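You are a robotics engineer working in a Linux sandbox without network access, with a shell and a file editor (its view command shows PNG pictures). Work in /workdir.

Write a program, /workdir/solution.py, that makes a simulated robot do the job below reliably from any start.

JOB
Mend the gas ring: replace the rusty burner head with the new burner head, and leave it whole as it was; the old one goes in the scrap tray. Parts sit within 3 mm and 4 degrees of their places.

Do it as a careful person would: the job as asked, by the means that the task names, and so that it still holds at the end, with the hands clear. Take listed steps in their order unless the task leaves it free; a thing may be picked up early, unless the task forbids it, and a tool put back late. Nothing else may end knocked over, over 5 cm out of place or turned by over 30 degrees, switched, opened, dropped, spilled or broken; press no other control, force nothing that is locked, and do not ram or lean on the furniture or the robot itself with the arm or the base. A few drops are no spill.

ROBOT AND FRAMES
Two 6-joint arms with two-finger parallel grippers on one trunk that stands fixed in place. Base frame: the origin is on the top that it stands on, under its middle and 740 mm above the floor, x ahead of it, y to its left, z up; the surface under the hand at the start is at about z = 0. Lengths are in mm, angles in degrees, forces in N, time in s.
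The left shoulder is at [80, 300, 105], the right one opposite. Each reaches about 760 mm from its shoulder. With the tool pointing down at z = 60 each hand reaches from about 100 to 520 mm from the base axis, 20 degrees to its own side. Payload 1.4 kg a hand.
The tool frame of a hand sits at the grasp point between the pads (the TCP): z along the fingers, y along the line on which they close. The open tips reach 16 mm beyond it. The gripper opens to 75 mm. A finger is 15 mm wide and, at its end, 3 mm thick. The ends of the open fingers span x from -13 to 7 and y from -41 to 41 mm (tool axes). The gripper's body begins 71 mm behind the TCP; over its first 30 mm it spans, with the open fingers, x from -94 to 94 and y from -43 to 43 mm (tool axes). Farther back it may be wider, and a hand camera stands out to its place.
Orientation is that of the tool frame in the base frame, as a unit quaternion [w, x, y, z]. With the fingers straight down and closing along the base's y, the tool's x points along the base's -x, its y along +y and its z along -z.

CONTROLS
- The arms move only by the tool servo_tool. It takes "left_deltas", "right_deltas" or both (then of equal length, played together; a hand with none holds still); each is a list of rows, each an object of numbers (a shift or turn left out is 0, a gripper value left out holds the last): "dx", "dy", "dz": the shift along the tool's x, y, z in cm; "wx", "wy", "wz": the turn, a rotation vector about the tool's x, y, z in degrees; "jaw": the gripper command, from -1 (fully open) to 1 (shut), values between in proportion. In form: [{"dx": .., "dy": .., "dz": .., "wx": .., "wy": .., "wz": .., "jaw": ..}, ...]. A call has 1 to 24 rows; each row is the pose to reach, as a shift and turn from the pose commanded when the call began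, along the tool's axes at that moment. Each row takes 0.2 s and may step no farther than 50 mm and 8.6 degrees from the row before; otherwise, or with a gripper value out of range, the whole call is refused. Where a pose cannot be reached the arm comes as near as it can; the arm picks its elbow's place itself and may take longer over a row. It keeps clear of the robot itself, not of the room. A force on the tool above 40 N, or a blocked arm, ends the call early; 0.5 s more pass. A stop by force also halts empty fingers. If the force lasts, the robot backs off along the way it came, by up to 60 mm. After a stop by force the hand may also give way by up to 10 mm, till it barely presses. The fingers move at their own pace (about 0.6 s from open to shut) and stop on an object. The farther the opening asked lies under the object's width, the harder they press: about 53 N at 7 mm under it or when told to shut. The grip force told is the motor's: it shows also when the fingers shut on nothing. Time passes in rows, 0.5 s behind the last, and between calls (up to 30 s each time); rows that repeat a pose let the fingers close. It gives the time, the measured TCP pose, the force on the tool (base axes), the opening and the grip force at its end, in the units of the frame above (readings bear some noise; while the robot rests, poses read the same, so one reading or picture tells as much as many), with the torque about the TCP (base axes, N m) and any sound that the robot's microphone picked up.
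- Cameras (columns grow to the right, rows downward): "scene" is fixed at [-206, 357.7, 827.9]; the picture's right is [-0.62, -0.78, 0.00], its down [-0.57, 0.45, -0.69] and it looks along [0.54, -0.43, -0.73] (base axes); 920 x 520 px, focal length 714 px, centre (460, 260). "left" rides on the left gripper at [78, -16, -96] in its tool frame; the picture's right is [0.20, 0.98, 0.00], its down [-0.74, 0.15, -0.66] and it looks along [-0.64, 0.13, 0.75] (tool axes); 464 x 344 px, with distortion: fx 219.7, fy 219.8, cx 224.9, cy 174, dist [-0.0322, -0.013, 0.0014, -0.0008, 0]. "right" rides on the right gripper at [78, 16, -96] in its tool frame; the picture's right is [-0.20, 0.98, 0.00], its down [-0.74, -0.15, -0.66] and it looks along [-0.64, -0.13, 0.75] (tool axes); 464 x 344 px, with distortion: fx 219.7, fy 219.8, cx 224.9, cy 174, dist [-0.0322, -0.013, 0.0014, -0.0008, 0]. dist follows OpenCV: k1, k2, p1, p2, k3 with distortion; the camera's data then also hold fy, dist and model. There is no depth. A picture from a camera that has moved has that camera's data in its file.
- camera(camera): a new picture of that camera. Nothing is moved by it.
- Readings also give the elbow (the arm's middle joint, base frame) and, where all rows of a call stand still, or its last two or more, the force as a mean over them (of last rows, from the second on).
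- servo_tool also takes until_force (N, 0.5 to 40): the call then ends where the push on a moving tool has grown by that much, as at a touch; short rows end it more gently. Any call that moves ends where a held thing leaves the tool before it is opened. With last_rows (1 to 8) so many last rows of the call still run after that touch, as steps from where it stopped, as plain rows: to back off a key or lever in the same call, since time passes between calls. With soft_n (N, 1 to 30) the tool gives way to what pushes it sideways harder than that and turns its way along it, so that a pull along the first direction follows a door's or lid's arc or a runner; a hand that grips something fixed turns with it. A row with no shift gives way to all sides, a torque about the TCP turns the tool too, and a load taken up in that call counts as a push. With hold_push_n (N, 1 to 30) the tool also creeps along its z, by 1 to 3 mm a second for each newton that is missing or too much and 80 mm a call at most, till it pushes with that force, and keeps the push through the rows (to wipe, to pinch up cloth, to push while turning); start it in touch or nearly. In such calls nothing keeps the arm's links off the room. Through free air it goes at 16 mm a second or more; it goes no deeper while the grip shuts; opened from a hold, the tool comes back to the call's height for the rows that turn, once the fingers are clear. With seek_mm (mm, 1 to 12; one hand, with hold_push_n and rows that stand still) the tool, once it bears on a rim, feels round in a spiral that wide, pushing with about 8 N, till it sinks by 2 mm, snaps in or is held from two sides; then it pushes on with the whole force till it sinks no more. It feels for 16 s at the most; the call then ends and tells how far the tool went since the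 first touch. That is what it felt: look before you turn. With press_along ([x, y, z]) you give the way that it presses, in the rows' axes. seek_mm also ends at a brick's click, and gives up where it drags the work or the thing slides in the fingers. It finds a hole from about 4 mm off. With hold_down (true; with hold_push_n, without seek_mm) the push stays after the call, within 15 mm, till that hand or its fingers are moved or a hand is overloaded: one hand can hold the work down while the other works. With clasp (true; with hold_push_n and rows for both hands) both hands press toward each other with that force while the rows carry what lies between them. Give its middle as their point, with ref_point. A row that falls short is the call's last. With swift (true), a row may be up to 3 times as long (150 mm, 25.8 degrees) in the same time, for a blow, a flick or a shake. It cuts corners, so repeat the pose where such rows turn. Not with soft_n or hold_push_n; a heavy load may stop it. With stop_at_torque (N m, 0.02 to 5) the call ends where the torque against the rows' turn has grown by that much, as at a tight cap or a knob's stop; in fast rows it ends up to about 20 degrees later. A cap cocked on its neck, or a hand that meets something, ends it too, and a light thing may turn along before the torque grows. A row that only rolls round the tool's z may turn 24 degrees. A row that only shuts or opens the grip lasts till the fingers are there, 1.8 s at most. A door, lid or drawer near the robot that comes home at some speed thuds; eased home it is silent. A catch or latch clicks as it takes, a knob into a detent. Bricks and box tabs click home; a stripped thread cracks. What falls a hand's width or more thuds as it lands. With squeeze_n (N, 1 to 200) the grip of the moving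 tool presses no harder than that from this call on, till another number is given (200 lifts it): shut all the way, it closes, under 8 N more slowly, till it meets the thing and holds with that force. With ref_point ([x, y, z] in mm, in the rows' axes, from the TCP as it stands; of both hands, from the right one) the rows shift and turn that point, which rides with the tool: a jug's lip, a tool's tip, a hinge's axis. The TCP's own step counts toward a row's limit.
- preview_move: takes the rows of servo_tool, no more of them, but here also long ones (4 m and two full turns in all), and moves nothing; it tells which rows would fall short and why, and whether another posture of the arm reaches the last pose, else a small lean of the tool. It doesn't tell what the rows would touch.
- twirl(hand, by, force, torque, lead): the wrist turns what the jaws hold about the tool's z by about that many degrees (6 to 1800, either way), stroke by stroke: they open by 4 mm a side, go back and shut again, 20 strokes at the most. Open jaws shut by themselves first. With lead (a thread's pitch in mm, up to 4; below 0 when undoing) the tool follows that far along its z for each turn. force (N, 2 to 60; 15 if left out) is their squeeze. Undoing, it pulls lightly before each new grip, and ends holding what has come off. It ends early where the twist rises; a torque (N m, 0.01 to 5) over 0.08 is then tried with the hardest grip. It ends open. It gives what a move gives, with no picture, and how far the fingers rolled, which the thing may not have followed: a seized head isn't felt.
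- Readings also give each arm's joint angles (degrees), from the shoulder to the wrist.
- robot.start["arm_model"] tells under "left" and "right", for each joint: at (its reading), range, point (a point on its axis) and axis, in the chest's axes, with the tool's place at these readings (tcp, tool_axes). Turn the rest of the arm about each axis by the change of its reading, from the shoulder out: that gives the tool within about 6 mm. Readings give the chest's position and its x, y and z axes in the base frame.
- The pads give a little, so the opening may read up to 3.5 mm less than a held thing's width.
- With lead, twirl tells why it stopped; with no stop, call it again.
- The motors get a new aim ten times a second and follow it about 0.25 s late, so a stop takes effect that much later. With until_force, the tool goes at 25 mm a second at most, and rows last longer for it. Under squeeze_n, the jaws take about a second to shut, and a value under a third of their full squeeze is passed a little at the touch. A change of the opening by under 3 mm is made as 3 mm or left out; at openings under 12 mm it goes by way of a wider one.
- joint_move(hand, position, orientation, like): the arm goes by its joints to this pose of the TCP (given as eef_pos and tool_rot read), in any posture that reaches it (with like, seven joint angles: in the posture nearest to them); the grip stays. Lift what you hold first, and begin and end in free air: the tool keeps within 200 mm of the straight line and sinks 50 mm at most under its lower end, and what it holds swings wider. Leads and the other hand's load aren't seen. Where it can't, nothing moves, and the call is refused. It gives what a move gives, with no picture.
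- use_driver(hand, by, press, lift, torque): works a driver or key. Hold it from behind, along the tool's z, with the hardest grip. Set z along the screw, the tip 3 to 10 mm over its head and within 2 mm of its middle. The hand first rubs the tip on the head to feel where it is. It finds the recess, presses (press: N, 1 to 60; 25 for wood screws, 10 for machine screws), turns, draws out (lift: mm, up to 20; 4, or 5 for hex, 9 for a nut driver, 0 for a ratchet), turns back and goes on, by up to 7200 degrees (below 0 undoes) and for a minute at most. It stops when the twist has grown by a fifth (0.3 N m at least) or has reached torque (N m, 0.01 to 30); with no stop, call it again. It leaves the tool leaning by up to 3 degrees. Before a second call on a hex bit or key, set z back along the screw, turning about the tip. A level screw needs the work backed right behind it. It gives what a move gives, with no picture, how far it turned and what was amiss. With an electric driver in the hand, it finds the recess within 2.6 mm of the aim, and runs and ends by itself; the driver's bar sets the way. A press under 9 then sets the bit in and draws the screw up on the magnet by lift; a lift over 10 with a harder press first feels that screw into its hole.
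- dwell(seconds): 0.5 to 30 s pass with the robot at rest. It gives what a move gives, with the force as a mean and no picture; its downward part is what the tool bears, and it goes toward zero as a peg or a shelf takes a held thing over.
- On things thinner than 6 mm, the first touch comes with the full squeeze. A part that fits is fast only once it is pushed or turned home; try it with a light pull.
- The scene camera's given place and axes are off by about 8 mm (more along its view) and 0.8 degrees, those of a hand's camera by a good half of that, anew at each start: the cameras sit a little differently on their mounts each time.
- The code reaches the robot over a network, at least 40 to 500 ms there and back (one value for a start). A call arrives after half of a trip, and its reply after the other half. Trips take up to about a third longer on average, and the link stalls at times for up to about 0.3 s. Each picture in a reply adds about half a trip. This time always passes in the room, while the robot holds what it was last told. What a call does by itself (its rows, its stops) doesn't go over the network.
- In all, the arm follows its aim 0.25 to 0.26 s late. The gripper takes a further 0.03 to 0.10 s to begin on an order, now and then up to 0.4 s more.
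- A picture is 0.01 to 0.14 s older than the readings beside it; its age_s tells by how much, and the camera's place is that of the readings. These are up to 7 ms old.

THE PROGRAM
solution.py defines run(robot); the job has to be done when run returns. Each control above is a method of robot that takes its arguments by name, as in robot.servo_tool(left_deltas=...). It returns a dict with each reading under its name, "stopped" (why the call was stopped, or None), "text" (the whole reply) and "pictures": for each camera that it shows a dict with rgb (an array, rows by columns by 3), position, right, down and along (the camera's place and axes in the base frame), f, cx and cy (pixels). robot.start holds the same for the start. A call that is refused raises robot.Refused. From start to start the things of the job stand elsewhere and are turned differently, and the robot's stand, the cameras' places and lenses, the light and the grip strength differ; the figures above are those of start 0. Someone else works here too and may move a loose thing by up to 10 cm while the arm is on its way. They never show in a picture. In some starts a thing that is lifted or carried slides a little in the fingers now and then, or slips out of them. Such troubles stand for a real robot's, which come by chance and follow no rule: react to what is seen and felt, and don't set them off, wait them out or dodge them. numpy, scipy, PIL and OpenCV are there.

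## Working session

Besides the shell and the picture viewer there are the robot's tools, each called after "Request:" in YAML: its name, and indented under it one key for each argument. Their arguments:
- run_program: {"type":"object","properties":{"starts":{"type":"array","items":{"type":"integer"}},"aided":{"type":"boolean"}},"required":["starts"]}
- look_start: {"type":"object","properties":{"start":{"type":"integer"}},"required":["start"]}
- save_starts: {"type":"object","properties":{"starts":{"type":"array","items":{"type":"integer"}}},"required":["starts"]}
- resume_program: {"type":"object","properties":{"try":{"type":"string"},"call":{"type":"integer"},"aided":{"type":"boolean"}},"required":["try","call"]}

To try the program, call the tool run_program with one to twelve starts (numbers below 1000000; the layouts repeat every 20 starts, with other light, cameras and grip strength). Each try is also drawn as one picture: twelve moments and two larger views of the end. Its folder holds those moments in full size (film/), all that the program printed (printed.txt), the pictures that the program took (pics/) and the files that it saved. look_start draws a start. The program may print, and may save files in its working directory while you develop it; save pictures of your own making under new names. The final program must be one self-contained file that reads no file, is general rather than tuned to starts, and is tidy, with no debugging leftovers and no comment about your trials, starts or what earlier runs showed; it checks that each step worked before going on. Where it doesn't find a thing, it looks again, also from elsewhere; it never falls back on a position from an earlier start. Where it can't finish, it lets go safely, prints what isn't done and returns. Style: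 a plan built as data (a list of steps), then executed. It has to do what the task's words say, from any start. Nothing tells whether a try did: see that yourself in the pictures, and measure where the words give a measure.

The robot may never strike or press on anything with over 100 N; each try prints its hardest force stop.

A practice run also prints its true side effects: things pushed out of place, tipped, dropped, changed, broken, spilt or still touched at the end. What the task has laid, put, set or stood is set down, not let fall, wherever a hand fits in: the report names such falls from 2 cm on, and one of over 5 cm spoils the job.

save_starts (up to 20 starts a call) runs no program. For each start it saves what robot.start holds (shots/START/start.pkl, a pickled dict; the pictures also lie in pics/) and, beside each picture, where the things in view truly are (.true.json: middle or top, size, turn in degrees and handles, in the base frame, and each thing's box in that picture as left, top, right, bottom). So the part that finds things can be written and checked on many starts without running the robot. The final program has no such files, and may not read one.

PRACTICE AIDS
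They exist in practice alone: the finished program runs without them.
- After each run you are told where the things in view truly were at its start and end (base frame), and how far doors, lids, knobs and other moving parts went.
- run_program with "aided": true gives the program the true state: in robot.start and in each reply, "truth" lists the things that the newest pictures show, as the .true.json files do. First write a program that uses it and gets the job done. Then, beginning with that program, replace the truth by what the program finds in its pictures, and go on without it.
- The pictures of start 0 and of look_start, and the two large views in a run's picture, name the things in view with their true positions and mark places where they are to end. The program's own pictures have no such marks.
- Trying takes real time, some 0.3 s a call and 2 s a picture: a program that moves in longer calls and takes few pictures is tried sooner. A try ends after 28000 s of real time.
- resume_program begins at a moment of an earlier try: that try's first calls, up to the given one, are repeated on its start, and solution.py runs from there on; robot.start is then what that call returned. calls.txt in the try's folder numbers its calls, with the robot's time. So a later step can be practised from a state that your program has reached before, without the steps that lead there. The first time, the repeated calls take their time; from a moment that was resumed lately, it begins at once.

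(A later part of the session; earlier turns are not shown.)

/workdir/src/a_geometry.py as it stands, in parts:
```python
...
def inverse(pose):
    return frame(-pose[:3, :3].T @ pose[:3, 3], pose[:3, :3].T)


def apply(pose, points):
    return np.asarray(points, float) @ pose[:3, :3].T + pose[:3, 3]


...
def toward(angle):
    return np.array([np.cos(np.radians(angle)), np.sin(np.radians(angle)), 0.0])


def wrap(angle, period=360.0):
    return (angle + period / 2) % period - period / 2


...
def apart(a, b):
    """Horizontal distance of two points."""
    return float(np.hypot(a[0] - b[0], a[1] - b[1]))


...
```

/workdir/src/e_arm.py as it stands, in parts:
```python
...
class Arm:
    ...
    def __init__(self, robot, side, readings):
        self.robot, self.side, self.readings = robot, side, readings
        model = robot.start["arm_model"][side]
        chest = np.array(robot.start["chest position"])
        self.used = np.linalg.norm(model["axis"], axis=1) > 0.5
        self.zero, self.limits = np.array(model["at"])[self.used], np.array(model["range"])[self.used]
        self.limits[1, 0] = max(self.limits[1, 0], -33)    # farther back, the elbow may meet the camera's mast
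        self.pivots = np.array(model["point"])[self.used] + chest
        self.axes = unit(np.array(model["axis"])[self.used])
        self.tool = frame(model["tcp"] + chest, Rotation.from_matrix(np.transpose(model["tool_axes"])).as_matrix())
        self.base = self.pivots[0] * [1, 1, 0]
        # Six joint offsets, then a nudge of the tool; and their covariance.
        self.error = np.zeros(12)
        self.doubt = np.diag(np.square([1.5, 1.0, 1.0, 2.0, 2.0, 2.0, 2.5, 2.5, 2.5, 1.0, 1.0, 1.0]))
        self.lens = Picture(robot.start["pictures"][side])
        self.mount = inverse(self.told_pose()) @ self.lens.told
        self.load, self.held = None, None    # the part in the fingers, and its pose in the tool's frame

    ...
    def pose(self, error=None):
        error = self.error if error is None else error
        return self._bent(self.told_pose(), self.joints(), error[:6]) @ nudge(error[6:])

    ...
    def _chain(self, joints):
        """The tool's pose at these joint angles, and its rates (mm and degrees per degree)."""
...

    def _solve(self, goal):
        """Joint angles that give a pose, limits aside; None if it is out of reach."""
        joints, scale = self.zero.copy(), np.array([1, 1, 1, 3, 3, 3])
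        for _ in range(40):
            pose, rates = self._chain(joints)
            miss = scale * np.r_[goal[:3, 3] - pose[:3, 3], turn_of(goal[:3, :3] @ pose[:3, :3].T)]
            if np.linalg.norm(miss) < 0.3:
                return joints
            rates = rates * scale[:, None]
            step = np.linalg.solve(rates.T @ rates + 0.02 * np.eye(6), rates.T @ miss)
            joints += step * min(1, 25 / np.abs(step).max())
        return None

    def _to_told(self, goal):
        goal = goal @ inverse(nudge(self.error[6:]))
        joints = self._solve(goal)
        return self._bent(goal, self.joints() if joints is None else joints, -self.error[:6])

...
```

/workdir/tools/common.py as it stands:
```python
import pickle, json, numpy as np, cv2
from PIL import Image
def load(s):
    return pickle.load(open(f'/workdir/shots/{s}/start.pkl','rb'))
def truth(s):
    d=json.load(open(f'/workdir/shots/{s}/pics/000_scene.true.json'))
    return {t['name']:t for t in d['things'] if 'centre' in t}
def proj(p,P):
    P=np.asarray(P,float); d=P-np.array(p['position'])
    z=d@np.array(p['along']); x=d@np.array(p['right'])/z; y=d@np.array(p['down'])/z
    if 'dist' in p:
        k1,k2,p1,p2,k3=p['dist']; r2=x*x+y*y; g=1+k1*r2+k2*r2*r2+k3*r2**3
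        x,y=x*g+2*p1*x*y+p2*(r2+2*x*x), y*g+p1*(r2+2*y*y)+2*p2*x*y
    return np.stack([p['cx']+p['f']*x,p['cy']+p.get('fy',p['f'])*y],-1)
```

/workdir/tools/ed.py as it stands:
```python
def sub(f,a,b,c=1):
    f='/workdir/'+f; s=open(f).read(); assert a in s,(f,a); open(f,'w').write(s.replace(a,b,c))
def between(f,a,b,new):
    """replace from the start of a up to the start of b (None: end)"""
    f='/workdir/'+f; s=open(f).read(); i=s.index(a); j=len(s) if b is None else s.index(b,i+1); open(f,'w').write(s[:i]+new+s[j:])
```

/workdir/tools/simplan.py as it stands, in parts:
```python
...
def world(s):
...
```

```bash
cd /workdir && cat src/i_job.py; cat exp/dbg.py exp/flip.py exp/inj.py
```

```text
# ---------------------------------------------------------------- handling the parts

class Job(Lookout):
    def __init__(self, robot):
        super().__init__(robot)
        self.planner = Planner(self.bench, self.arms)

    @staticmethod
    def backed_off(part, tool, beyond):
        """A gripping pose, drawn back till the fingertips are that far clear of the part."""
        if part.fallen:
            return tool @ frame(-UP * (20 + beyond))
        return shifted(tool, UP * (part.height - part.tips.seated + beyond))

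    def line_up(self, part, place):
        """Bring open fingers just over a part; returns the arm and the grip."""
        leg = self.planner.next_leg(part, place, self.arms)
        arm, seen_as = leg.arm, self.bench.stove if part in self.bench.stack else part

        def shows(pose):
            return seen_as is not part or self.in_sight(arm, pose, part, apply(part.pose, part.hull)).mean() > 0.55

        self.make_way(arm)
        arm.jaws(max(part.opening, 50))
        above = self.passable(arm, self.backed_off(part, part.pose @ leg.grip, 30))
        if shows(above):
            self.go(arm, above)
        else:
            self.view(part, apply(part.pose, part.hull), 25 + part.radius, arm)
        self.look_at(arm, seen_as)
        grip = self.planner.next_leg(part, place, [arm]).grip
        arm.jaws(part.opening)
        for _ in range(4):
            hover = self.backed_off(part, part.pose @ grip, 8)
            miss = nudge_of(inverse(arm.pose()) @ hover)
            if apart(hover[:3, 3], arm.pose()[:3, 3]) > 12 or np.linalg.norm(miss[3:]) > 15:
                self.go(arm, hover)
            arm.settle(hover, 1.5)
            if (not shows(hover) or self.look_at(arm, seen_as) < 4) and apart(hover[:3, 3], arm.pose()[:3, 3]) < 6:
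                return arm, grip
        raise Failure(f"the fingers could not be lined up with the {part.name}")

    def pick(self, part, place):
        """Take a part on its way to a place; returns the arm that has it."""
        arm, grip = self.line_up(part, place)
        part.taken = None if part.fallen else grip
        if self.bench.is_at(part, None):
            grip = shifted(grip, UP * (part.tips.standing - part.tips.seated))
        goal = part.pose @ grip
        self.bench.unseat(part)
        arm.load, arm.held = part, inverse(grip)
        arm.move(goal, pace=4)
        if arm.settle(goal, 1.6, 3) > 4.5 or abs(arm.jaws(0) - part.width) > 4:
            self.let_go(arm, lost=True)
            raise Failure(f"the fingers did not shut on the {part.name}")
        if part.fallen:
            arm.move(shifted(arm.pose(), self.way_out(part)), pace=4)
        arm.move(shifted(arm.pose(), UP * (part.entry + 10)), pace=6)
        self.measure_load(arm, arm.snap())
        return arm

    def way_out(self, part):
        """The shift that takes a fallen part from under the parts on the gas ring."""
        outward = (part.middle(part.pose) - self.bench.stove.pose[:3, 3]) * [1, 1, 0]
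        points = apply(inverse(self.bench.stove.pose), apply(part.pose, part.hull))
        under = points[points[:, 2] < 85] if self.bench.stack and np.linalg.norm(outward) > 35 else points[:0]
        return unit(outward) * (42 - np.linalg.norm(under[:, :2], axis=1)).max(initial=0) + UP

    def aim(self, arm, leg):
        """Bring the part just above its target; returns the pose at which it will stand there."""
        part, place = arm.load, leg.place
        rise, play = (UP * (part.entry + 8), 1.2) if place is self.bench.stove else (UP * 14, 3)
        above = shifted(leg.target @ inverse(arm.held), UP * 35)
        self.go(arm, above @ frame([35 * (place is self.bench.tray), 0, 0]))    # from farther back, all of the tray shows
        if place is None:
            picture, middle = arm.snap(), part.middle(leg.target)
            self.measure_load(arm, picture)
            if not self.is_bare(arm, picture, middle, part.radius + 10):
                self.bench.bar(frame(middle), part.radius)
                raise Failure(f"the place for the {part.name} is not bare")
            arm.settle(shifted(leg.target @ inverse(arm.held), rise), 2)
            return leg.target
        turned = inverse(self.bench.target(part, place)) @ leg.target
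        for _ in range(6):
            if self.look_at(arm, place) > 25:
                leg = self.planner.onward(arm, place)
                if leg.place is not place:
                    break
                turned = inverse(self.bench.target(part, place)) @ leg.target
            target = self.bench.target(part, place) @ turned
            hover = shifted(target @ inverse(arm.held), rise)
            miss = nudge_of(inverse(shifted(target, rise)) @ arm.pose() @ arm.held)
            if np.abs(miss / [play, play, 4, 2.5, 2.5, 1.5 if part.period else 10]).max() < 1:
                return target
            if np.hypot(*miss[:2]) > 12 or abs(miss[5]) > 15:
                self.go(arm, hover)
            arm.settle(hover)
        raise Failure(f"the {part.name} could not be lined up with the {place.name}")

    def lower(self, arm, target):
        """Ease the part down till it stands, and take the push off; returns how far above its target it is."""
        start = arm.pose()
        goal = shifted(target @ inverse(arm.held), -UP)
        arm.move(goal, pace=4)
        asked = start[2, 3] - goal[2, 3]
        for _ in range(4):
            before, asked = arm.pose(), asked + 2
            arm.move(shifted(before, -2 * UP), pace=4)
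            if before[2, 3] - arm.pose()[2, 3] < 0.7:
                break
        above = (arm.pose() @ arm.held)[2, 3] - target[2, 3]
        arm.move(shifted(arm.pose(), UP * (asked - start[2, 3] + arm.pose()[2, 3] - 1)), pace=4)
        return above

    def let_go(self, arm, lost=False):
        """Open the fingers, only a little at first so that they catch on nothing, and draw back."""
        part, arm.load = arm.load, None
        if lost:
            self.bench.lose(part, arm.pose() @ arm.held)
        else:
            arm.jaws(arm.read("finger_gap") + 6)
            arm.settle(arm.pose() @ frame(-8 * UP), 3)
        arm.jaws(part.opening)
        arm.move(self.backed_off(part, arm.pose(), 15), pace=8)

    def put(self, leg):
        arm, part = leg.arm, leg.arm.load
        target = self.aim(arm, leg)
        if self.lower(arm, target) > (min(part.entry - 2, 8) if leg.place is self.bench.stove else 7):
            arm.move(shifted(arm.pose(), UP * (part.entry + 8)), pace=6)
            if leg.place is None:
                self.bench.bar(frame(part.middle(target)), part.radius)
            raise Failure(f"the {part.name} did not go down to its place")
        if not arm.has_load():
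            raise Failure(f"the {part.name} has left the fingers")
        self.bench.note(part, target)
        self.let_go(arm)
        self.check(arm, part, leg.place)

    def check(self, arm, part, place):
        """See that a part is as it was put, and on the gas ring that the others still are."""
        arm.jaws(70)
        picture, expected = arm.snap(), {part: part.pose}
        if place:
            self.recognise(arm, picture, place)
            expected = {other: self.bench.target(other, place) for other in [*self.bench.members(place)[1:], part]}
            self.bench.note(part, expected[part])
        for other, pose in expected.items():
            fit = self.fit_near(arm, picture, other, pose, 8, (4, 2, 6 if other.fallen and tilt_of(pose) > 45 else 2.5))
            if other is part and fit.score > FOUND and (place or self.either_way_up(arm, picture, part, fit) is fit):
                self.bench.judge(part, arm.camera(), fit.pose)
            elif other is part or fit.count > 60 and fit.score < 0.3:
                self.bench.lose(other, pose)

    def carry(self, part, place):
        """Move a part one leg of its way to a thing or (None) to a free place on the table."""
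        self.put(self.planner.onward(self.pick(part, place), place))

    def recover(self):
        """Set down what is still held, and find what is lost."""
        for arm in self.arms:
            if arm.has_load():
                self.put(self.planner.onward(arm, None))
            elif arm.load:
                self.let_go(arm, lost=True)
        for part in self.bench.parts:
            if part.lost:
                self.search(part)

    def withdraw(self, arm):
        """Take a hand away; what it still holds is set down right where it is."""
        if arm.has_load():
            pose = arm.pose() @ arm.held
            points = apply(pose, arm.load.hull)
            self.lower(arm, shifted(pose, UP * (self.bench.floor(points, 3, [arm.load]) - points[:, 2]).max()))
        if arm.load:
            self.let_go(arm, lost=True)
        self.rest(arm)


# ---------------------------------------------------------------- the plan

WHOLE = ("new burner head", "flame ring", "burner cap", "pan support")    # the mended gas ring, from below
SCRAP = "rusty burner head"
PATIENCE = 10                                                             # tries for one and the same step or trouble

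Step = namedtuple("Step", "part place")    # a place of None is a free one on the table


def make_plan(job):
    """The steps that are left, as the parts now stand."""
    bench = job.bench
    whole, scrap = [bench.things[name] for name in WHOLE], bench.things[SCRAP]
    right = len(list(takewhile(lambda pair: pair[0] is pair[1], zip(whole, bench.stack))))
    scrapped = bench.is_at(scrap, bench.tray)
    fallen = [part for part in bench.parts if part.fallen and not (part is scrap and scrapped)]
    steps = ([Step(part, None) for part in sorted(fallen, key=lambda part: -part.middle(part.pose)[2])]
             + [Step(part, None) for part in reversed(bench.stack[right:]) if part is not scrap]
             + [Step(scrap, bench.tray)] * (not scrapped)
             + [Step(part, bench.stove) for part in whole[right:]])
    blocker = steps and job.planner.blocker(steps[0].part)
    return [Step(blocker, None), *steps] if blocker else steps


def execute(job):
    """Work off the plan, which is brought up to date after each carry; returns the steps that are left."""
    plan, tries = None, Counter()
    while max(tries.values(), default=0) < PATIENCE:
        try:
            if plan is None:
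                job.get_bearings()
            job.recover()
            plan = make_plan(job)
            if not plan:
                break
            tries[plan[0]] += 1
            job.carry(*plan[0])
        except Failure as trouble:
            print(f"Trouble: {trouble}.")
            tries[str(trouble)] += 2
    return plan


def run(robot):
    job = Job(robot)
    left = execute(job)
    for arm in job.arms:
        try:
            job.withdraw(arm)
        except Failure as trouble:
            print(f"Not done: the {arm.side} hand may not be clear, as {trouble}.")
    if left is None:
        print("Not done: the whole job, as its things were not found.")
    for part, place in left or ():
        print(f"Not done: the {part.name} is still to go to the {place.name if place else 'table'}.")


import pickle, traceback, time as _time
np.set_printoptions(precision=1,suppress=True,linewidth=220)
INJECT=[0,0,()]; RNG=[None]
LOG=[]; OUT=open('log.txt','w'); REC=[None]
def say(*a): print(f'[{REC[0].n} t{REC[0].clock:.0f}]',*a,file=OUT,flush=True)
class Rec:
    def __init__(s,r): s.r=r; s.start=r.start; s.Refused=r.Refused; s.truth=r.start.get('truth'); s.n=RESUME[0]['n'] if RESUME[0] else 0; s.clock=0; LOG.extend([('start',dict(r.start))]+[('x',{})]*s.n)
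    def __getattr__(s,k):
        def f(**kw):
            cut=None
            for a in JOB[0].arms if JOB[0] and k=='servo_tool' and INJECT[1] else ():
                rows=kw.get(a.side+'_deltas')
                if rows and a.has_load() and 'jaw' not in rows[0] and (not INJECT[2] or a.load.name in INJECT[2]) and not a.load.fallen:
                    hit=np.flatnonzero(RNG[0].random(len(rows))<INJECT[0])
                    if len(hit) and len(rows)>4: cut=a; kw={a.side+'_deltas':rows[:hit[0]+1]}
            if cut:
                s.r.servo_tool(**kw); s.r.servo_tool(**{cut.side+'_deltas':[{'jaw':float(1-(cut.load.width+14)/37.6)}]*2}); s.n+=2; LOG.extend([('x',{})]*2)
                kw={cut.side+'_deltas':[{'jaw':1.0}]*2}
            rep=getattr(s.r,k)(**kw); s.n+=1
            if cut: INJECT[1]-=1; rep=dict(rep); rep['stopped']='INJECTED drop'; print('injected',cut.load.name,(cut.pose()@cut.held)[:3,3].round())
            s.truth0=0; s.truth=rep.get('truth',s.truth); s.clock=rep.get('clock',s.clock)
            extra=[x for x in rep if 'reach' in x or 'sound' in x or 'heard' in x]
            if rep.get('stopped') or extra: say('  !!',k,rep.get('stopped'),{x:rep[x] for x in extra})
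            LOG.append((k,{**rep,'_args':kw})); return rep
        return f
def _truth(name):
    t=[t for t in (REC[0].truth or []) if t['name']==name and 'centre' in t]
    return f"truth {t[0]['centre']} yaw {t[0]['yaw']} tilt {t[0]['tilt']} z {t[0]['foot_top_z']}" if t else ''
def _fmt(x):
    if isinstance(x,(Thing,)): return x.name
    if isinstance(x,Arm): return x.side
    if isinstance(x,(Picture,)) or isinstance(x,np.ndarray) and x.ndim==2 and x.shape!=(4,4): return ''
    if isinstance(x,tuple): return ','.join(map(_fmt,x))
    if isinstance(x,Leg): return f'Leg({x.cost:.1f} {x.arm.side} lean {180-tilt_of(x.grip):.0f} -> {x.place.name if x.place else x.target[:2,3]} tilt {tilt_of(x.target):.0f})'
    if isinstance(x,Fit): return f'Fit({x.score:.2f} n{x.count} w{np.linalg.eigvalsh(x.weight[:2,:2])[0]:.0f})'
    if isinstance(x,np.ndarray) and x.shape==(4,4): return f'{x[:3,3]} yaw{heading(x[:3,0]):.1f} tilt{tilt_of(x):.1f}'
    if isinstance(x,(float,np.floating)): return f'{x:.2f}'
    if isinstance(x,list): return ','.join(map(_fmt,x))
    return str(x)
def _wrap(cls,name,after=None):
    if not hasattr(cls,name): return
    fn=getattr(cls,name)
    def g(self,*a,**k):
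        CTX.append(name)
        try: r=fn(self,*a,**k)
        except Failure as e:
            if not getattr(e,'said',0): e.said=1; say('FAILURE in',name,e)
            raise
        finally: CTX.pop()
        if name!='fit_near' or CTX[-1] in('check','confirm'): say(name,*map(_fmt,a[:1] if name in('judge','confirm') else a),'=>',_fmt(r),after(self,*a) if after else '')
        return r
    setattr(cls,name,g)
LAST=[None]; _hunt=hunt
def hunt(picture,shape,poses,reach,spread,others=(),keep=3):
    f=_hunt(picture,shape,poses,reach,spread,others,keep); LAST[0]=f
    if REC[0]: FITS.append((len(LOG)-1,_name(shape),f.pose,f.score,f.count,[(_name(o),p) for o,p in others],poses[0],spread,next((c for c in CTX[::-1] if c!='fit_near'),'')))
    return f
FITS=[]; CTX=[]; JOB=[None]
def _name(shape):
    for t in JOB[0].bench.things.values():
        if t.shape is shape: return t.name
    if len(shape.lathes)>=2: return ('stove',[(p.name) for p in JOB[0].bench.stack])
    return 'hand' if not len(shape.edges) else 'fingers'
_ji=Job.__init__
def _init(s,r): JOB[0]=s; _ji(s,r)
Job.__init__=_init
def _st(a): return f"at {a.pose()[:3,3]} F{a.read('force')} gap {a.read('finger_gap')}"
_wrap(Job,'find_anywhere',lambda s,t,*a:_fmt(t.pose) if t.pose is not None else '')
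_wrap(Job,'recognise',lambda s,a,p,t:f'{_fmt(LAST[0])} {_fmt(t.pose)} resid {nudge_of(inverse(t.pose)@a.camera()@LAST[0].pose)} {_truth(t.name if t is not s.bench.stove else "gas ring")}')
_wrap(Job,'measure_load',lambda s,a,p:f'{_fmt(LAST[0])} {_fmt(a.pose()@a.held)} held {nudge_of(a.held)[:3]} gap {a.read("finger_gap")} {_truth(a.load.name)}')
_wrap(Job,'lower',lambda s,a,t:_st(a)); _wrap(Job,'go',lambda s,a,g:_st(a)); _wrap(Job,'is_bare'); _wrap(Job,'pick'); _wrap(Job,'put'); _wrap(Job,'carry')
_wrap(Planner,'next_leg'); _wrap(Planner,'onward'); _wrap(Arm,'calibrate',lambda s,p:_fmt(LAST[0])); _wrap(Arm,'jaws',lambda s,g:_st(s)); _wrap(Arm,'settle')
for _n in ('check','search','confirm','let_go','spot','fit_near','line_up'): _wrap(Job,_n)
_wrap(Bench,'judge',lambda s,p,c,x:f"{'FALLEN' if p.fallen else 'seated' if p in s.stack else 'standing'} {nudge_of(inverse(s.target(p,s.stove))@c@x) if p in s.stack else p.middle(p.pose)} tilt {tilt_of(c@x):.0f} {_truth(p.name)}"); _wrap(Bench,'lose')
import copy
_mp=make_plan; RESUME=[None]
def snapshot(job):
    return dict(arms=[dict(error=a.error,doubt=a.doubt,mount=a.mount) for a in job.arms],stack=[p.name for p in job.bench.stack],
        things={n:{k:getattr(t,k) for k in('pose','doubt','fallen','lost','taken') if hasattr(t,k)} for n,t in job.bench.things.items()})
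def restore(job,S):
    for a,d in zip(job.arms,S['arms']): a.__dict__.update(d)
    for n,d in S['things'].items(): job.bench.things[n].__dict__.update(d)
    job.bench.stack=[job.bench.things[n] for n in S['stack']]
SNAPS={}
def make_plan(job):
    SNAPS[REC[0].n]=copy.deepcopy(snapshot(job)); pickle.dump(SNAPS,open('snaps.pkl','wb')); p=_mp(job); say('plan',_fmt([tuple(x) for x in p[:2]]),len(p)); return p
_gb=Job.get_bearings
Job.get_bearings=lambda s: restore(s,RESUME[0]['snap']) if RESUME[0] else _gb(s)
_run=run
def run(robot):
    if RESUME[0]:
        class _R:
            start={**RESUME[0]['start'],**robot.start,'arm_model':RESUME[0]['start']['arm_model'],'pictures':RESUME[0]['start']['pictures']}
            def __getattr__(s,k): return getattr(_robot,k)
        _robot,robot=robot,_R()
    REC[0]=Rec(robot); RNG[0]=np.random.default_rng(int(abs(robot.start['left_eef_pos'][0]*1000+robot.start['right_eef_pos'][2]*10)))
    try: _run(REC[0])
    except Exception:
        say(traceback.format_exc()); print(traceback.format_exc()[-400:])
    finally: pickle.dump(LOG,open('log.pkl','wb')); pickle.dump(FITS,open('fits.pkl','wb'))
_mp2=make_plan; PH=[0,0]; _S=SETTINGS
def make_plan(job):
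    global SETTINGS
    b=job.bench
    if PH[0]==0 and len(b.stack)>1: return _mp2(job)
    PH[0]=max(PH[0],1); PH[1]+=1
    if PH[0]==1:
        for p in (b.things['flame ring'],b.things['burner cap']):
            if tilt_of(p.pose)<150 and PH[1]<8:
                SETTINGS=((180,0),(165,3),(-165,3),(100,9),(-100,9),(90,10),(-90,10),(80,12),(-80,12)); p.fallen=True; p.taken=None; _mp2(job); return [Step(p,None)]
        SETTINGS=_S; PH[0]=2; say('FLIPPED')
    return _mp2(job) if any(p.fallen for p in b.parts) else []
INJECT[:]=[0.02,3,()]
```

```bash
cd /workdir && cat src/d_fit.py; cat tools/mk.sh tools/ev.sh tools/lg.sh tools/ed.py
```

```text
# ---------------------------------------------------------------- fitting shapes to pictures

class Picture:
    """A camera's picture with its lens model and its colour channels."""

    def __init__(self, data):
        self.rgb = np.asarray(data["rgb"], np.float32)
        self.size = np.array(self.rgb.shape[1::-1])
        self.focal = np.array([data["f"], data.get("fy", data["f"])])
        self.centre = np.array([data["cx"], data["cy"]]) - 0.5
        self.lens = np.array(data.get("dist", np.zeros(5)), float)
        axes = np.column_stack([data["right"], data["down"], data["along"]])
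        self.told = frame(data["position"], Rotation.from_matrix(axes).as_matrix())
        self.channels = self.rgb @ CHANNELS.T
        self.channels[..., 1:] = cv2.GaussianBlur(self.channels[..., 1:], (0, 0), 0.6)
        self.channels[..., BLUENESS] = self.channels[..., BLUENESS].clip(0)
        self._slopes = {}

    def project(self, points):
        depth = np.maximum(points[..., 2], 1.0)
        x, y = points[..., 0] / depth, points[..., 1] / depth
        k1, k2, p1, p2, k3 = self.lens
        r2 = np.minimum(x * x + y * y, 2.5)
        gain = 1 + r2 * (k1 + r2 * (k2 + r2 * k3))
        bent = [x * gain + 2 * p1 * x * y + p2 * (r2 + 2 * x * x), y * gain + 2 * p2 * x * y + p1 * (r2 + 2 * y * y)]
        return np.stack(bent, -1) * self.focal + self.centre

    def rays(self, pixels):
        pixels = np.asarray(pixels, float)
        rays = np.concatenate([(pixels - self.centre) / self.focal, np.ones_like(pixels[..., :1])], -1)
        for _ in range(5):
            rays[..., :2] += (pixels - self.project(rays)) / self.focal
        return unit(rays)

    def contains(self, pixels, margin=0):
        return np.all((pixels >= margin) & (pixels <= self.size - 1 - margin), -1)

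    def sample(self, image, pixels):
        pixels = pixels.astype(np.float32)
        return cv2.remap(image, pixels[..., 0], pixels[..., 1], cv2.INTER_LINEAR, borderMode=cv2.BORDER_REPLICATE)

    def coloured(self, colour):
        """Which pixels have a colour, given as ranges of brightness, red over green and blue over green."""
        red, green, blue = np.moveaxis(cv2.GaussianBlur(self.rgb, (0, 0), 1) + 4, 2, 0)
        measures = (red + green + blue) / 3, red / green, blue / green
        return np.all([(low < measure) & (measure < high) for measure, (low, high) in zip(measures, colour)], 0)

    def cover(self, solids):
        """For each pixel, how far off it meets the solids: as in Shape.meets."""
        columns, rows = (np.arange(1, size, 3) for size in self.size)
        rays = self.rays(np.stack(np.meshgrid(columns, rows), -1).reshape(-1, 2))
        first = cast(solids, 0 * rays, rays).reshape(2, len(rows), len(columns))
        return first[:, np.minimum(np.arange(self.size[1]) // 3, len(rows) - 1)[:, None],
                     np.minimum(np.arange(self.size[0]) // 3, len(columns) - 1)]

    def slopes(self, blur):
        """Gradients of the channels at about that scale, as shares of the brightness."""
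        blur = 1.3 * 1.5 ** max(0, round(np.log(blur / 1.3) / np.log(1.5)))
        if blur not in self._slopes:
            soft = cv2.GaussianBlur(self.channels, (0, 0), blur)
            self._slopes[blur] = blur * np.stack(np.gradient(soft, axis=(1, 0)), -1) / (soft[..., :1, None] + 25)
        return self._slopes[blur]


def cast(solids, starts, rays):
    """Shape.meets for several (shape, pose) pairs."""
    first = np.full((2, len(starts)), np.inf)
    for shape, pose in solids:
        first = np.minimum(first, shape.meets(apply(inverse(pose), starts), rays @ pose[:3, :3]))
    return first


def hidden_by(solids, points):
    """Which points lie behind any of the (shape, pose) pairs; all in the camera's frame."""
    return cast(solids, points, unit(-points)).min(0) < np.linalg.norm(points, axis=1)


def visible_edges(picture, shape, pose, others=()):
    """The edge samples that show; poses are in the camera's frame."""
    edges, eye = shape.edges, inverse(pose)[:3, 3]
    facing = np.sum(edges["faces"] * unit(eye - edges["point"])[:, None], 2)
    seen = apply(pose, edges["point"])
    shown = np.where(edges["outline"], facing.prod(1) < 0, facing.min(1) > 0.2)
    edges = edges[shown & (seen[:, 2] > 20) & picture.contains(picture.project(seen), 3)]
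    starts, solids = apply(pose, edges["point"] + 0.6 * unit(edges["faces"].sum(1))), [(shape, pose), *others]
    hidden = hidden_by(solids, starts)
    dark = np.flatnonzero((edges["channel"] == BRIGHTNESS) & (edges["sign"] > 0))
    if len(dark):    # a dark edge does not show before its own thing, and shows either way before another dark one
        behind = starts[dark], unit(starts[dark])
        hidden[dark] |= cast(solids[:1], *behind).argmin(0) == 1
        edges["sign"][dark[cast(others, *behind).argmin(0) == 1]] = 0
    return edges[~hidden]


def edge_pixels(picture, edges, pose):
    """Where edge samples lie in the picture, and their outward normals there."""
    pixels, ahead, outside = (picture.project(apply(pose, edges["point"] + 0.2 * way))
                              for way in (0, edges["tangent"], edges["faces"].sum(1)))
    normals = unit(ahead - pixels)[:, ::-1] * [1, -1]
    return pixels, normals * np.where(np.sum(normals * (outside - pixels), 1) < 0, -1, 1)[:, None]


def find_steps(picture, edges, pixels, normals, window):
    """Offset (px, along the normal) of the best colour step near each sample, and how clear it is (0 to 1)."""
    offsets = np.arange(-window - 1.5, window + 1.6, 0.5)
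    lines = pixels[:, None] + offsets[:, None] * normals[:, None]
    across = (normals[:, ::-1] * [1, -1])[:, None]
    profiles = sum(picture.sample(picture.channels, lines + side * across) for side in (-1, 0, 1)) / 3
    rows, sign = np.arange(len(edges)), edges["sign"][:, None]
    values = profiles[rows, :, edges["channel"]]
    slope = (values[:, 4:] + values[:, 3:-1] - values[:, 1:-3] - values[:, :-4]) / 2
    slope = np.where(sign == 0, np.abs(slope), slope * sign)
    contrast = (slope / (profiles[:, 2:-2, 0] + 25))[:, 1:-1]
    before, here, after = slope[:, :-2], slope[:, 1:-1], slope[:, 2:]
    offsets = offsets[3:-3]
    merit = np.sqrt(contrast.clip(0, 0.5)) * np.exp(-0.5 * (offsets / (0.8 * window)) ** 2)
    merit *= (here >= before) & (here > after)
    best = merit.argmax(1)
    a, b, c = before[rows, best], here[rows, best], after[rows, best]
    fine = 0.25 * (c - a) / np.maximum(2 * b - a - c, 1e-3)
    clear = np.clip((contrast[rows, best] - 0.035) / 0.09, 0, 1) * (merit[rows, best] > 0)
    return offsets[best] + fine.clip(-0.3, 0.3), clear


@dataclass
class Fit:
    pose: np.ndarray     # of the thing, in the camera's frame
    score: float         # share of the expected edge that is there
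    count: int           # number of edge samples in view
    weight: np.ndarray   # information matrix of the pose, in the thing's axes

    def merit(self, par=0.3):
        """Edge samples that are there, beyond a share that counts as chance."""
        return (self.score - par) * self.count

    def holds(self, score):
        """Whether it has that score, on enough edges to pin the thing down."""
        return self.score > score and self.count >= 40 and np.linalg.eigvalsh(self.weight[:2, :2])[0] > 2


def refine(picture, shape, pose, spread, others=(), windows=(5, 4, 3, 2, 2, 1.5), prior=None):
    """Fit a shape's pose; spread is how far (mm, degrees, in its axes) it may lie from the prior."""
    prior = pose if prior is None else prior
    stiffness = np.diag(1 / np.asarray(spread, float) ** 2)
    probes = [nudge(0.01 * axis) for axis in np.eye(6)]
    for number, window in enumerate(windows):
        if number % 3 == 0:
            edges = visible_edges(picture, shape, pose, others)
            if len(edges) < 12:
                return Fit(pose, 0.0, len(edges), np.zeros((6, 6)))
        pixels, normals = edge_pixels(picture, edges, pose)
        offsets, clear = find_steps(picture, edges, pixels, normals, window)
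        slopes = np.column_stack([
            np.sum((picture.project(apply(pose @ probe, edges["point"])) - pixels) * normals, 1) / 0.01
            for probe in probes])
        astray, step = nudge_of(inverse(prior) @ pose), np.zeros(6)
        for scale in (0.6, 0.4, 0.3, 0.3):
            weights = clear / (1 + ((offsets - slopes @ step) / (scale * window)) ** 2) ** 2
            weight = slopes.T @ (slopes * weights[:, None])
            step = np.linalg.solve(weight + stiffness, slopes.T @ (weights * offsets) - stiffness @ astray)
        pose = pose @ nudge(step)
    agree = clear * np.exp(-0.5 * ((offsets - slopes @ step) / 0.7) ** 2)
    return Fit(pose, float(agree.mean()), len(edges), weight)


def scan(picture, shape, pose, reach, step, others):
    """Shift a shape by up to reach, in its own plane unless that is seen edge on; returns the best two (merit, pose)."""
    edges = visible_edges(picture, shape, pose, others)
    if len(edges) < 20:
        return []
    share, edges = len(edges) ** 0.3, edges[::len(edges) // 130 + 1]
    pixel = np.linalg.norm(apply(pose, edges["point"].mean(0))) / picture.focal[0]
    step = max(step, 1.2 * pixel)
    span = np.arange(-(reach // step), reach // step + 1) * step
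    shifts, sight = grid(span, span), unit(inverse(pose)[:3, 3])
    if abs(sight[2]) < 0.35:
        across = unit(np.cross(UP, sight))
        shifts = shifts @ [across, np.cross(sight, across), sight]
    pixels = np.round(picture.project(apply(pose, edges["point"][:, None] + shifts))).astype(int)
    column, row = np.moveaxis(pixels.clip(0, picture.size - 1), 2, 0)
    slopes = picture.slopes(0.6 * step / pixel)[row, column, edges["channel"][:, None]]
    slope, sign = np.sum(slopes * edge_pixels(picture, edges, pose)[1][:, None], -1), edges["sign"][:, None]
    slope = np.where(sign == 0, 0.5 * np.abs(slope), slope * sign)
    merit = (slope.clip(-0.03, 0.07) * picture.contains(pixels)).mean(0) * share
    best = merit.argmax()
    second = np.where(np.abs(shifts - shifts[best]).max(1) > 3 * step, merit, -1).argmax()
    return [(merit[i], pose @ frame(shifts[i])) for i in (best, second)]


def hunt(picture, shape, poses, reach, spread, others=(), keep=3):
    """Best fit of a shape that lies within reach (mm) of one of these poses."""
    step = np.clip(np.abs(shape.edges["point"][:, :2]).max() / 14, 1, 4.5)
    found = sorted((hit for pose in poses for hit in scan(picture, shape, pose, reach, step, others)),
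                   key=lambda hit: -hit[0])
    fits = [refine(picture, shape, pose, spread, others) for _, pose in found[:keep]]
    if not fits:
        return Fit(np.eye(4), 0.0, 0, np.zeros((6, 6)))
    return refine(picture, shape, max(fits, key=Fit.merit).pose, spread, others, (3, 2, 1.5, 1.5))


def seek(picture, camera, shape, period, places, reach, spread, others=(), yaws=None):
    """Best fit of a shape that stands within reach of one of these places, however it is turned."""
    eye = inverse(camera)
    yaws = np.arange(0, min(period, 90) or 1, 22.5) if yaws is None else yaws
    fit = hunt(picture, shape, [eye @ upright(place, yaw) for place in places for yaw in yaws], reach, spread, others, 8)
    if period and fit.count:
        turned = [fit.pose @ upright(0, yaw) for yaw in np.arange(0, period, 6)]
        fit = hunt(picture, shape, turned, 10, spread, others)
    return fit


def fill(picture, shape, pose, others, coloured):
    """The share of a shape's outline that has coloured pixels just inside it."""
    edges = visible_edges(picture, shape, pose, others)
    edges = edges[edges["outline"] & (edges["sign"] != 0)]
    if len(edges) < 12:
        return 0.0
    pixels, normals = edge_pixels(picture, edges, pose)
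    return float(picture.sample(coloured.astype(np.float32), (pixels - 2 * normals)[None]).mean())


def patches(picture, weights, points, radius, count):
    """Indices of the points (camera's frame) round which the pixels weigh most, no two of them close together."""
    total, pixels = cv2.integral(weights.astype(np.float32)), picture.project(points)
    half = 0.85 * radius * picture.focal / np.linalg.norm(points, axis=1, keepdims=True)
    (left, top), (right, bottom) = (np.round(pixels + side * half).astype(int).clip(0, picture.size).T for side in (-1, 1))
    share = (total[bottom, right] - total[top, right] - total[bottom, left] + total[top, left]) / half.prod(1) / 4
    chosen = []
    while len(chosen) < count and share.max(initial=0) > 0.04:
        chosen.append(share.argmax())
        share[np.linalg.norm((points - points[chosen[-1]]), axis=1) < 0.5 * radius + 12] = 0
    return chosen
#!/bin/bash
# mk.sh [extra files]: build solution.py
cd /workdir; cat src/[a-z]_*.py "$@" > solution.py; python -m py_compile solution.py
#!/bin/bash
# ev.sh run : events
grep -E "^\[[0-9]+ t[0-9]+\] (pick|judge|lose|FAILURE|  !!|search|confirm|lower)" /workdir/runs/$1/log.txt | grep -vE "${2:-^$}" | sed -E 's/ => None//; s/ +/ /g; s/burner //g; s/\.0([],])/\1/g; s/; the commanded pose is now the measured one//; s/\(the readings are from after the stop\)//' | cut -c1-${W:-190}
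#!/bin/bash
# lg.sh run pattern before after [max]
grep -m ${5:-1} -B$3 -A$4 -E "$2" /workdir/runs/$1/log.txt | sed -E 's/ => None//; s/; the commanded pose is now the measured one//; s/ +/ /g; s/\.0([],])/\1/g; s/burner //g; s/\(the readings are from after the stop\)//' | cut -c1-${W:-215}
def sub(f,a,b,c=1):
    f='/workdir/'+f; s=open(f).read(); assert a in s,(f,a); open(f,'w').write(s.replace(a,b,c))
def between(f,a,b,new):
    """replace from the start of a up to the start of b (None: end)"""
    f='/workdir/'+f; s=open(f).read(); i=s.index(a); j=len(s) if b is None else s.index(b,i+1); open(f,'w').write(s[:i]+new+s[j:])
```

```bash
cd /workdir && cat tools/simflip.py tools/simplan.py tools/mkres.py tools/snap.py; ls; ls tries 2>/dev/null | tail -20
```

```text
from simplan import *
STEPS=[('pan support',None),('burner cap',None),('flame ring',None),('rusty burner head','t'),('new burner head','s'),('flame ring','s'),('burner cap','s'),('pan support','s')]
def one(arg):
    s,stop=arg; b,arms=world(s); pl=Planner(b,arms); g=np.random.default_rng(s*10+stop); t0=time.time()
    for i,(name,place) in enumerate(STEPS[:stop+1]):
        p=b.things[name]; place={'t':b.tray,'s':b.stove}.get(place)
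        for k in range(3):
            leg=pl.next_leg(p,place,arms); b.unseat(p)
            if i==stop: break
            p.pose=None; b.note(p,leg.target); p.taken=leg.grip
            if leg.place is b.stove: b.stack.append(p)
            if leg.place is place: break
    for t in b.things.values(): t.doubt=0
    while True:
        c=p.pose[:3,3]+g.random()*(leg.target[:3,3]-p.pose[:3,3])+g.normal(0,25,3)
        f=b.floor(c[None],p.radius-2,[p])[0]
        if f in(0,58,62) and b.floor(c[None],-5,[p])[0]>f-5 and b.distances(b.fixtures,c[None])[0].min()>p.radius: break
    p.pose=shifted(p.lying(turn([TILT,0,0])),[*c[:2],f]); p.fallen=True; p.lost=False; p.taken=None
    out=f'{s:2d} {p.name[-4:]}{stop} ({c[0]:.0f},{c[1]:.0f},{f:.0f})'
    for k in range(7):
        q=pl.blocker(p) or p
        try: leg=pl.next_leg(q,None,arms)
        except Failure as e: return out+' FAIL'
        tl=tilt_of(leg.target); m=q.middle(leg.target)
        out+=f' |{"" if q is p else q.name[:3]}{leg.arm.side[0].upper()} {leg.cost:.0f} t{tl:.0f} l{180-tilt_of(q.pose@leg.grip):.0f}/{180-tilt_of(leg.target@leg.grip):.0f} ({m[0]:.0f},{m[1]:.0f})'
        b.unseat(q); q.pose=leg.target
        if q is p and (tl<20): return out+f' {time.time()-t0:.0f}s'
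    return out+' LOOP'
TILT=float(sys.argv[4]) if len(sys.argv)>4 else 180
if __name__=='__main__':
    lo,hi=map(int,sys.argv[1:3]); stops=eval(sys.argv[3])
    for r in Pool(2).imap(one,[(s,stops[s%len(stops)]) for s in range(lo,hi)]): print(r,flush=True)
from eng import *
import time
from multiprocessing import Pool
cv2.setNumThreads(1)
class R: pass
def world(s):
    d=load(s%20); r=R(); r.start=d; rd=dict(d); arms=[Arm(r,h,rd) for h in('left','right')]
    b=Bench([a.base for a in arms]); t=truth(s%20)
    if s>=20:
        g=np.random.default_rng(s)
        while True:
            t={n:dict(truth(int(g.integers(20)))[n]) for n in ('pan support','gas ring','scrap tray','leaflet','new burner head')}
            for n in t: t[n]['centre']=np.array(t[n]['centre'])+g.normal(0,15,3); t[n]['yaw']+=g.normal(0,2)
            c=Bench([a.base for a in arms]); Q=lambda n,m=None:upright([*t[n]['centre'][:2],0],t[m or n]['yaw'])
            c.note(c.leaflet,Q('leaflet')@frame([0,-96,0]))
            if c.room(apply(Q('pan support','gas ring'),grid([-120,0,120],[-110,0,110])),[]).min()<20: continue
            c.note(c.stove,Q('pan support','gas ring'))
            if c.room(apply(Q('scrap tray'),grid([-65,0,65],[-65,0,65])),[]).min()<25: continue
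            c.note(c.tray,Q('scrap tray'))
            if c.room(Q('new burner head')[None,:3,3],[]).min()>62: break
    P=lambda n:upright([*t[n]['centre'][:2],0],t[n]['yaw'])
    b.note(b.stove,upright([*t['pan support']['centre'][:2],0],t['gas ring']['yaw'])); b.note(b.tray,P('scrap tray'),20); b.note(b.leaflet,P('leaflet')@frame([0,-96,0]),20); b.note(b.things['new burner head'],P('new burner head'),20)
    return b,arms
def one(s):
    b,arms=world(s); pl=Planner(b,arms); out=f'{s:2d}'; t0=time.time(); marks=[]
    for name,place in [('pan support',None),('burner cap',None),('flame ring',None),('rusty burner head',b.tray),('new burner head',b.stove),('flame ring',b.stove),('burner cap',b.stove),('pan support',b.stove)]:
        p=b.things[name]
        for k in range(3):
            try: leg=pl.next_leg(p,place,arms)
            except Failure as e: out+=' FAIL '+name; return out,marks,b
            lean=180-tilt_of(leg.grip); dy=[wrap(heading(-(x@leg.grip)[:3,0])-leg.arm.bearing(x[:3,3])) for x in (p.pose,leg.target)]
            out+=f' |{name[:3]} {leg.arm.side[0].upper()}{lean:.0f} {leg.cost:.1f} {dy[0]:.0f}/{dy[1]:.0f}'+(f' ({leg.target[0,3]:.0f},{leg.target[1,3]:.0f})' if leg.place is None else '')
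            if p in b.stack: b.stack.remove(p)
            if name.startswith('new') and k==0: marks.append((p.pose[:2,3],36,(90,90,255)))
            p.pose=None; b.note(p,leg.target); p.taken=leg.grip
            if leg.place is None: marks.append((leg.target[:2,3],p.radius,(0,0,0) if place is None else (255,0,0)))
            if leg.place is b.stove: b.stack.append(p)
            if leg.place is place: break
    return out+f' {time.time()-t0:.0f}s',marks,b
if __name__=='__main__':
    ims=[]
    lo,hi=map(int,sys.argv[1:3])
    for s,(r,marks,b) in enumerate(Pool(2).imap(one,range(lo,hi)),lo):
        if s>=20 and 'FAIL' not in r: continue
        print(r); G=grid(np.arange(700,-70,-4.),np.arange(650,-600,-4.))
        for t in b.things.values(): t.doubt=0
        im=np.where((b.room(G,[])<=0)[:,None],150,240).repeat(3,1).astype(np.uint8).reshape(193,-1,3).copy()
        for c,rad,col in marks: cv2.circle(im,(int((650-c[1])/4),int((700-c[0])/4)),int(rad//4),col,1)
        cv2.putText(im,str(s),(3,15),0,0.5,(0,0,0),1); im[:,0]=0; im[0]=0; ims.append(im)
    sheet(ims,5)
# mkres.py run n : writes exp/res.py, which restores the program's state at call n of that run
import pickle,sys,zlib,base64,numpy as np
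run,n=sys.argv[1],int(sys.argv[2]); S=pickle.load(open(f'/workdir/runs/{run}/snaps.pkl','rb')); L=pickle.load(open(f'/workdir/runs/{run}/log.pkl','rb'))
st={k:v for k,v in L[0][1].items() if k!='truth'}; st['pictures']={k:v for k,v in st['pictures'].items() if k!='scene'}
for p in st['pictures'].values(): p['rgb']=np.zeros_like(p['rgb'])
for _,r in L[1:n+1]: st.update({k:v for k,v in r.items() if k not in('pictures','truth','_args')})
open('/workdir/exp/res.py','w').write(f"import zlib,base64\nRESUME[0]=pickle.loads(zlib.decompress(base64.b64decode({base64.b64encode(zlib.compress(pickle.dumps(dict(n=n,snap=S[n],start=st))))!r})))\n")
from eng import *
import time
np.set_printoptions(precision=1,suppress=True,linewidth=200)
class R: pass
def job_at(run,n):
    S=pickle.load(open(f'/workdir/runs/{run}/snaps.pkl','rb')); S=S[max(k for k in S if k<=n)]; L=pickle.load(open(f'/workdir/runs/{run}/log.pkl','rb'))
    r=R(); r.start=dict(L[0][1]); job=Job(r)
    for _,x in L[1:n+1]: job.readings.update(x)
    for a,d in zip(job.arms,S['arms']): a.__dict__.update(d)
    for k,d in S['things'].items(): job.bench.things[k].__dict__.update(d)
    job.bench.stack=[job.bench.things[k] for k in S['stack']]
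    return job,L
def show(leg,p):
    m=p.middle(leg.target); return f'{leg.arm.side[0].upper()} {leg.cost:.1f} t{tilt_of(leg.target):.0f} l{180-tilt_of(p.pose@leg.grip):.0f}/{180-tilt_of(leg.target@leg.grip):.0f} ({m[0]:.0f},{m[1]:.0f})'
__pycache__
exp
old
pics
runs
shots
solution.py
src
start0
tools
```

```bash
cd /workdir && export OMP_NUM_THREADS=1 OPENBLAS_NUM_THREADS=1 && head -30 tools/eng.py && cd tools && python -c "
from eng import *
d=load(0)
m=d['arm_model']['left']
for k,v in m.items(): print(k,np.round(np.array(v,float),3).tolist())
"
```

```text
import sys,glob,pickle,json
sys.path.insert(0,'/workdir/tools')
from PIL import Image
for _f in sorted(glob.glob('/workdir/src/*.py')): exec(compile(open(_f).read(),_f,'exec'))
from common import load,truth
def draw(pic,items,sc=2,gam=0.65,crop=None):
    im=cv2.resize((255*(pic.rgb/255.)**gam).astype(np.uint8),None,fx=sc,fy=sc,interpolation=cv2.INTER_CUBIC)
    for shape,pose,others in items:
        e=visible_edges(pic,shape,pose,others)
        if not len(e): continue
        px,n=edge_pixels(pic,e,pose); o,c=find_steps(pic,e,px,n,1.5)
        for u,oo,cc in zip(px,o,c):
            col=(0,255,0) if cc>0.4 and abs(oo)<0.8 else (255,0,0)
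            x,y=np.round((u+0.5)*sc-0.5).astype(int); im[max(y,0):y+1+(sc>2),max(x,0):x+1+(sc>1)]=col
    if crop is not None: im=im[crop[1]*sc:crop[3]*sc,crop[0]*sc:crop[2]*sc]
    return im
def sheet(ims,cols,out='/tmp/a.png'):
    h=max(i.shape[0] for i in ims); w=max(i.shape[1] for i in ims)
    W=Image.new('RGB',(w*cols,h*((len(ims)+cols-1)//cols)))
    for i,im in enumerate(ims): W.paste(Image.fromarray(im),((i%cols)*w,(i//cols)*h))
    W.save(out)
def toolpose(r,h):
    q=r[h+'_tool_rot']; return frame(r[h+'_eef_pos'],Rotation.from_quat([q[1],q[2],q[3],q[0]]).as_matrix())
def shots(run,tag=None):
    """(hand, Picture, reading dict, tag)"""
    last={}; out=[]
    for t,r in pickle.load(open(f'/workdir/runs/{run}/log.pkl','rb')):
        last={**last,**r}
        for h,p in r.get('pictures',{}).items():
            if tag is None or t==tag: out.append((h,Picture(p),last,t))
at [0.39, 25.92, 0.0, 74.29, 81.11, 89.74, 0.37]
range [[-148.0, 173.0], [-88.0, 118.0], [0.0, 0.0], [2.0, 175.0], [-88.0, 88.0], [2.0, 178.0], [-118.0, 118.0]]
point [[60.0, 300.0, -40.9], [80.0, 299.8, 0.0], [80.0, 299.8, 0.0], [195.4, 299.1, 237.5], [447.1, 297.4, 253.1], [484.9, 297.1, 178.2], [444.6, 297.2, 143.8]]
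axis [[0.0, 0.0, -1.0], [0.007, 1.0, 0.0], [0.0, 0.0, 0.0], [0.007, 1.0, 0.0], [0.007, 1.0, 0.0], [1.0, -0.007, -0.023], [0.023, 0.004, 1.0]]
slides [0.0, 0.0, 0.0, 0.0, 0.0, 0.0, 0.0]
tcp [397.6, 296.7, 13.9]
tool_axes [[-1.0, 0.0, 0.023], [0.0, 1.0, -0.004], [-0.023, -0.004, -1.0]]
```

```bash
cd /workdir && export OMP_NUM_THREADS=1 OPENBLAS_NUM_THREADS=1 && cp src/e_arm.py /tmp/e_arm_old.py && cd tools && python - <<'E'
from ed import *
between('src/e_arm.py','    def _solve(self, goal):','    def _to_told(','''    def _angles(self, pose):
        """The angles between the arm's links at a pose; None if it is out of reach."""
        (upper, fore, last), (x, y, z), wrist = self.links, pose[:3, :3].T, apply(pose, self.wrist)
        bearing = self.bearing(wrist)
        ahead, aside = toward(bearing), toward(bearing + 90)
        pitch, swing, roll = np.arctan2(-z @ ahead, -z[2]), np.arcsin(z @ aside), np.arctan2(-x @ aside, y @ aside)
        # In the arm's plane, as complex numbers: up is real, ahead is imaginary.
        span = complex(wrist[2] - self.pivots[1, 2], apart(wrist, self.base) - apart(self.pivots[1], self.base))
        span += last * np.exp(1j * pitch)
        cosine = (abs(span) ** 2 - upper ** 2 - fore ** 2) / (2 * upper * fore)
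        if abs(cosine) > 1:
            return None
        elbow = np.arccos(cosine)
        shoulder = np.angle(span / (upper + fore * np.exp(1j * elbow)))
        return np.array([-bearing, *np.degrees([shoulder, elbow, pitch - shoulder - elbow, swing, roll])])

    def _solve(self, goal):
        """Joint angles that give a pose, limits aside; None if it is out of reach."""
        angles = self._angles(goal)
        return None if angles is None else self.zero + wrap(angles - self.zero_angles)

''')
sub('src/e_arm.py','''        self.base = self.pivots[0] * [1, 1, 0]
''','''        self.base = self.pivots[0] * [1, 1, 0]
        wrist = self.pivots[5] + self.axes[5] * (self.axes[5] @ (self.pivots[4] - self.pivots[5]))
        self.links = np.linalg.norm(np.diff([*self.pivots[1:4], wrist], axis=0), axis=1)
        self.wrist = apply(inverse(self.tool), wrist)    # where the last two axes meet, in the tool's frame
        self.zero_angles = self._angles(self.tool)
''')
E
python - <<'E'
from simplan import *
g=np.random.default_rng(0)
for s in (0,3,7):
    b,arms=world(s)
    for a in arms:
        err=[];t=0
        for i in range(500):
            lim=a.limits.copy(); lim[1]=(-30,100); lim[2]=(25,170)
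            q=g.uniform(lim[:,0],lim[:,1]); P=a._chain(q)[0]
            if (apply(P,a.wrist)-a.base)@toward(-q[0])<60: continue
            t0=time.time(); j=a._solve(P); t+=time.time()-t0
            err.append(np.abs(j-q) if j is not None else np.full(6,99))
        err=np.array(err); print(s,a.side,a.links.round(1),a.wrist.round(1),len(err),np.percentile(err,[50,99],axis=0).round(2).tolist(),t/len(err))
E
```

```text
0 left [264.1 252.2  74. ] [-4.400e+01 -1.000e-01 -1.663e+02] 472 [[0.0, 0.0, 0.0, 0.0, 0.0, 0.0], [0.01, 0.02, 0.03, 0.06, 0.01, 0.04]] 3.558447805501647e-05
0 right [264.  252.2  74. ] [ -44.    -0.  -166.3] 164 [[55.04, 0.0, 0.01, 0.01, 90.43, 121.14], [343.83, 0.05, 0.09, 0.32, 173.29, 229.9]] 3.678624222918254e-05
3 left [264.  252.3  74. ] [ -44.    -0.  -166.2] 464 [[0.0, 0.01, 0.01, 0.01, 0.0, 0.0], [0.01, 0.03, 0.06, 0.04, 0.01, 0.02]] 3.825539144976386e-05
3 right [264.  252.3  74. ] [ -44.     0.  -166.3] 168 [[64.85, 0.01, 0.01, 0.01, 86.67, 105.65], [343.6, 0.05, 0.06, 0.09, 172.38, 234.64]] 3.768006960550944e-05
7 left [264.  252.3  74. ] [ -44.     0.  -166.3] 467 [[0.0, 0.01, 0.01, 0.01, 0.0, 0.0], [0.02, 0.06, 0.12, 0.06, 0.02, 0.04]] 3.500515694791806e-05
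7 right [264.  252.3  74. ] [ -44.    -0.  -166.4] 164 [[53.72, 0.01, 0.01, 0.01, 87.65, 115.7], [338.78, 0.05, 0.11, 0.06, 172.74, 232.56]] 3.655363873737614e-05
```

```bash
cd /workdir/tools && python -c "
from eng import *
d=load(0)
m=d['arm_model']['right']
for k,v in m.items(): print(k,np.round(np.array(v,float),3).tolist())
"
```

```text
at [0.34, 26.46, 0.0, 72.65, 82.95, 89.78, 0.6]
range [[-148.0, 173.0], [-88.0, 118.0], [0.0, 0.0], [2.0, 175.0], [-88.0, 88.0], [2.0, 178.0], [-118.0, 118.0]]
point [[60.0, -300.0, -40.9], [80.0, -299.9, 0.0], [80.0, -299.9, 0.0], [197.6, -299.2, 236.4], [449.0, -297.7, 256.9], [485.8, -297.5, 181.5], [445.1, -297.6, 147.6]]
axis [[0.0, 0.0, 1.0], [-0.006, 1.0, 0.0], [0.0, 0.0, 0.0], [-0.006, 1.0, 0.0], [-0.006, 1.0, 0.0], [-0.999, -0.006, 0.036], [-0.036, 0.004, -0.999]]
slides [0.0, 0.0, 0.0, 0.0, 0.0, 0.0, 0.0]
tcp [396.4, -296.9, 18.3]
tool_axes [[-0.999, 0.004, 0.036], [0.005, 1.0, 0.003], [-0.036, 0.004, -0.999]]
```

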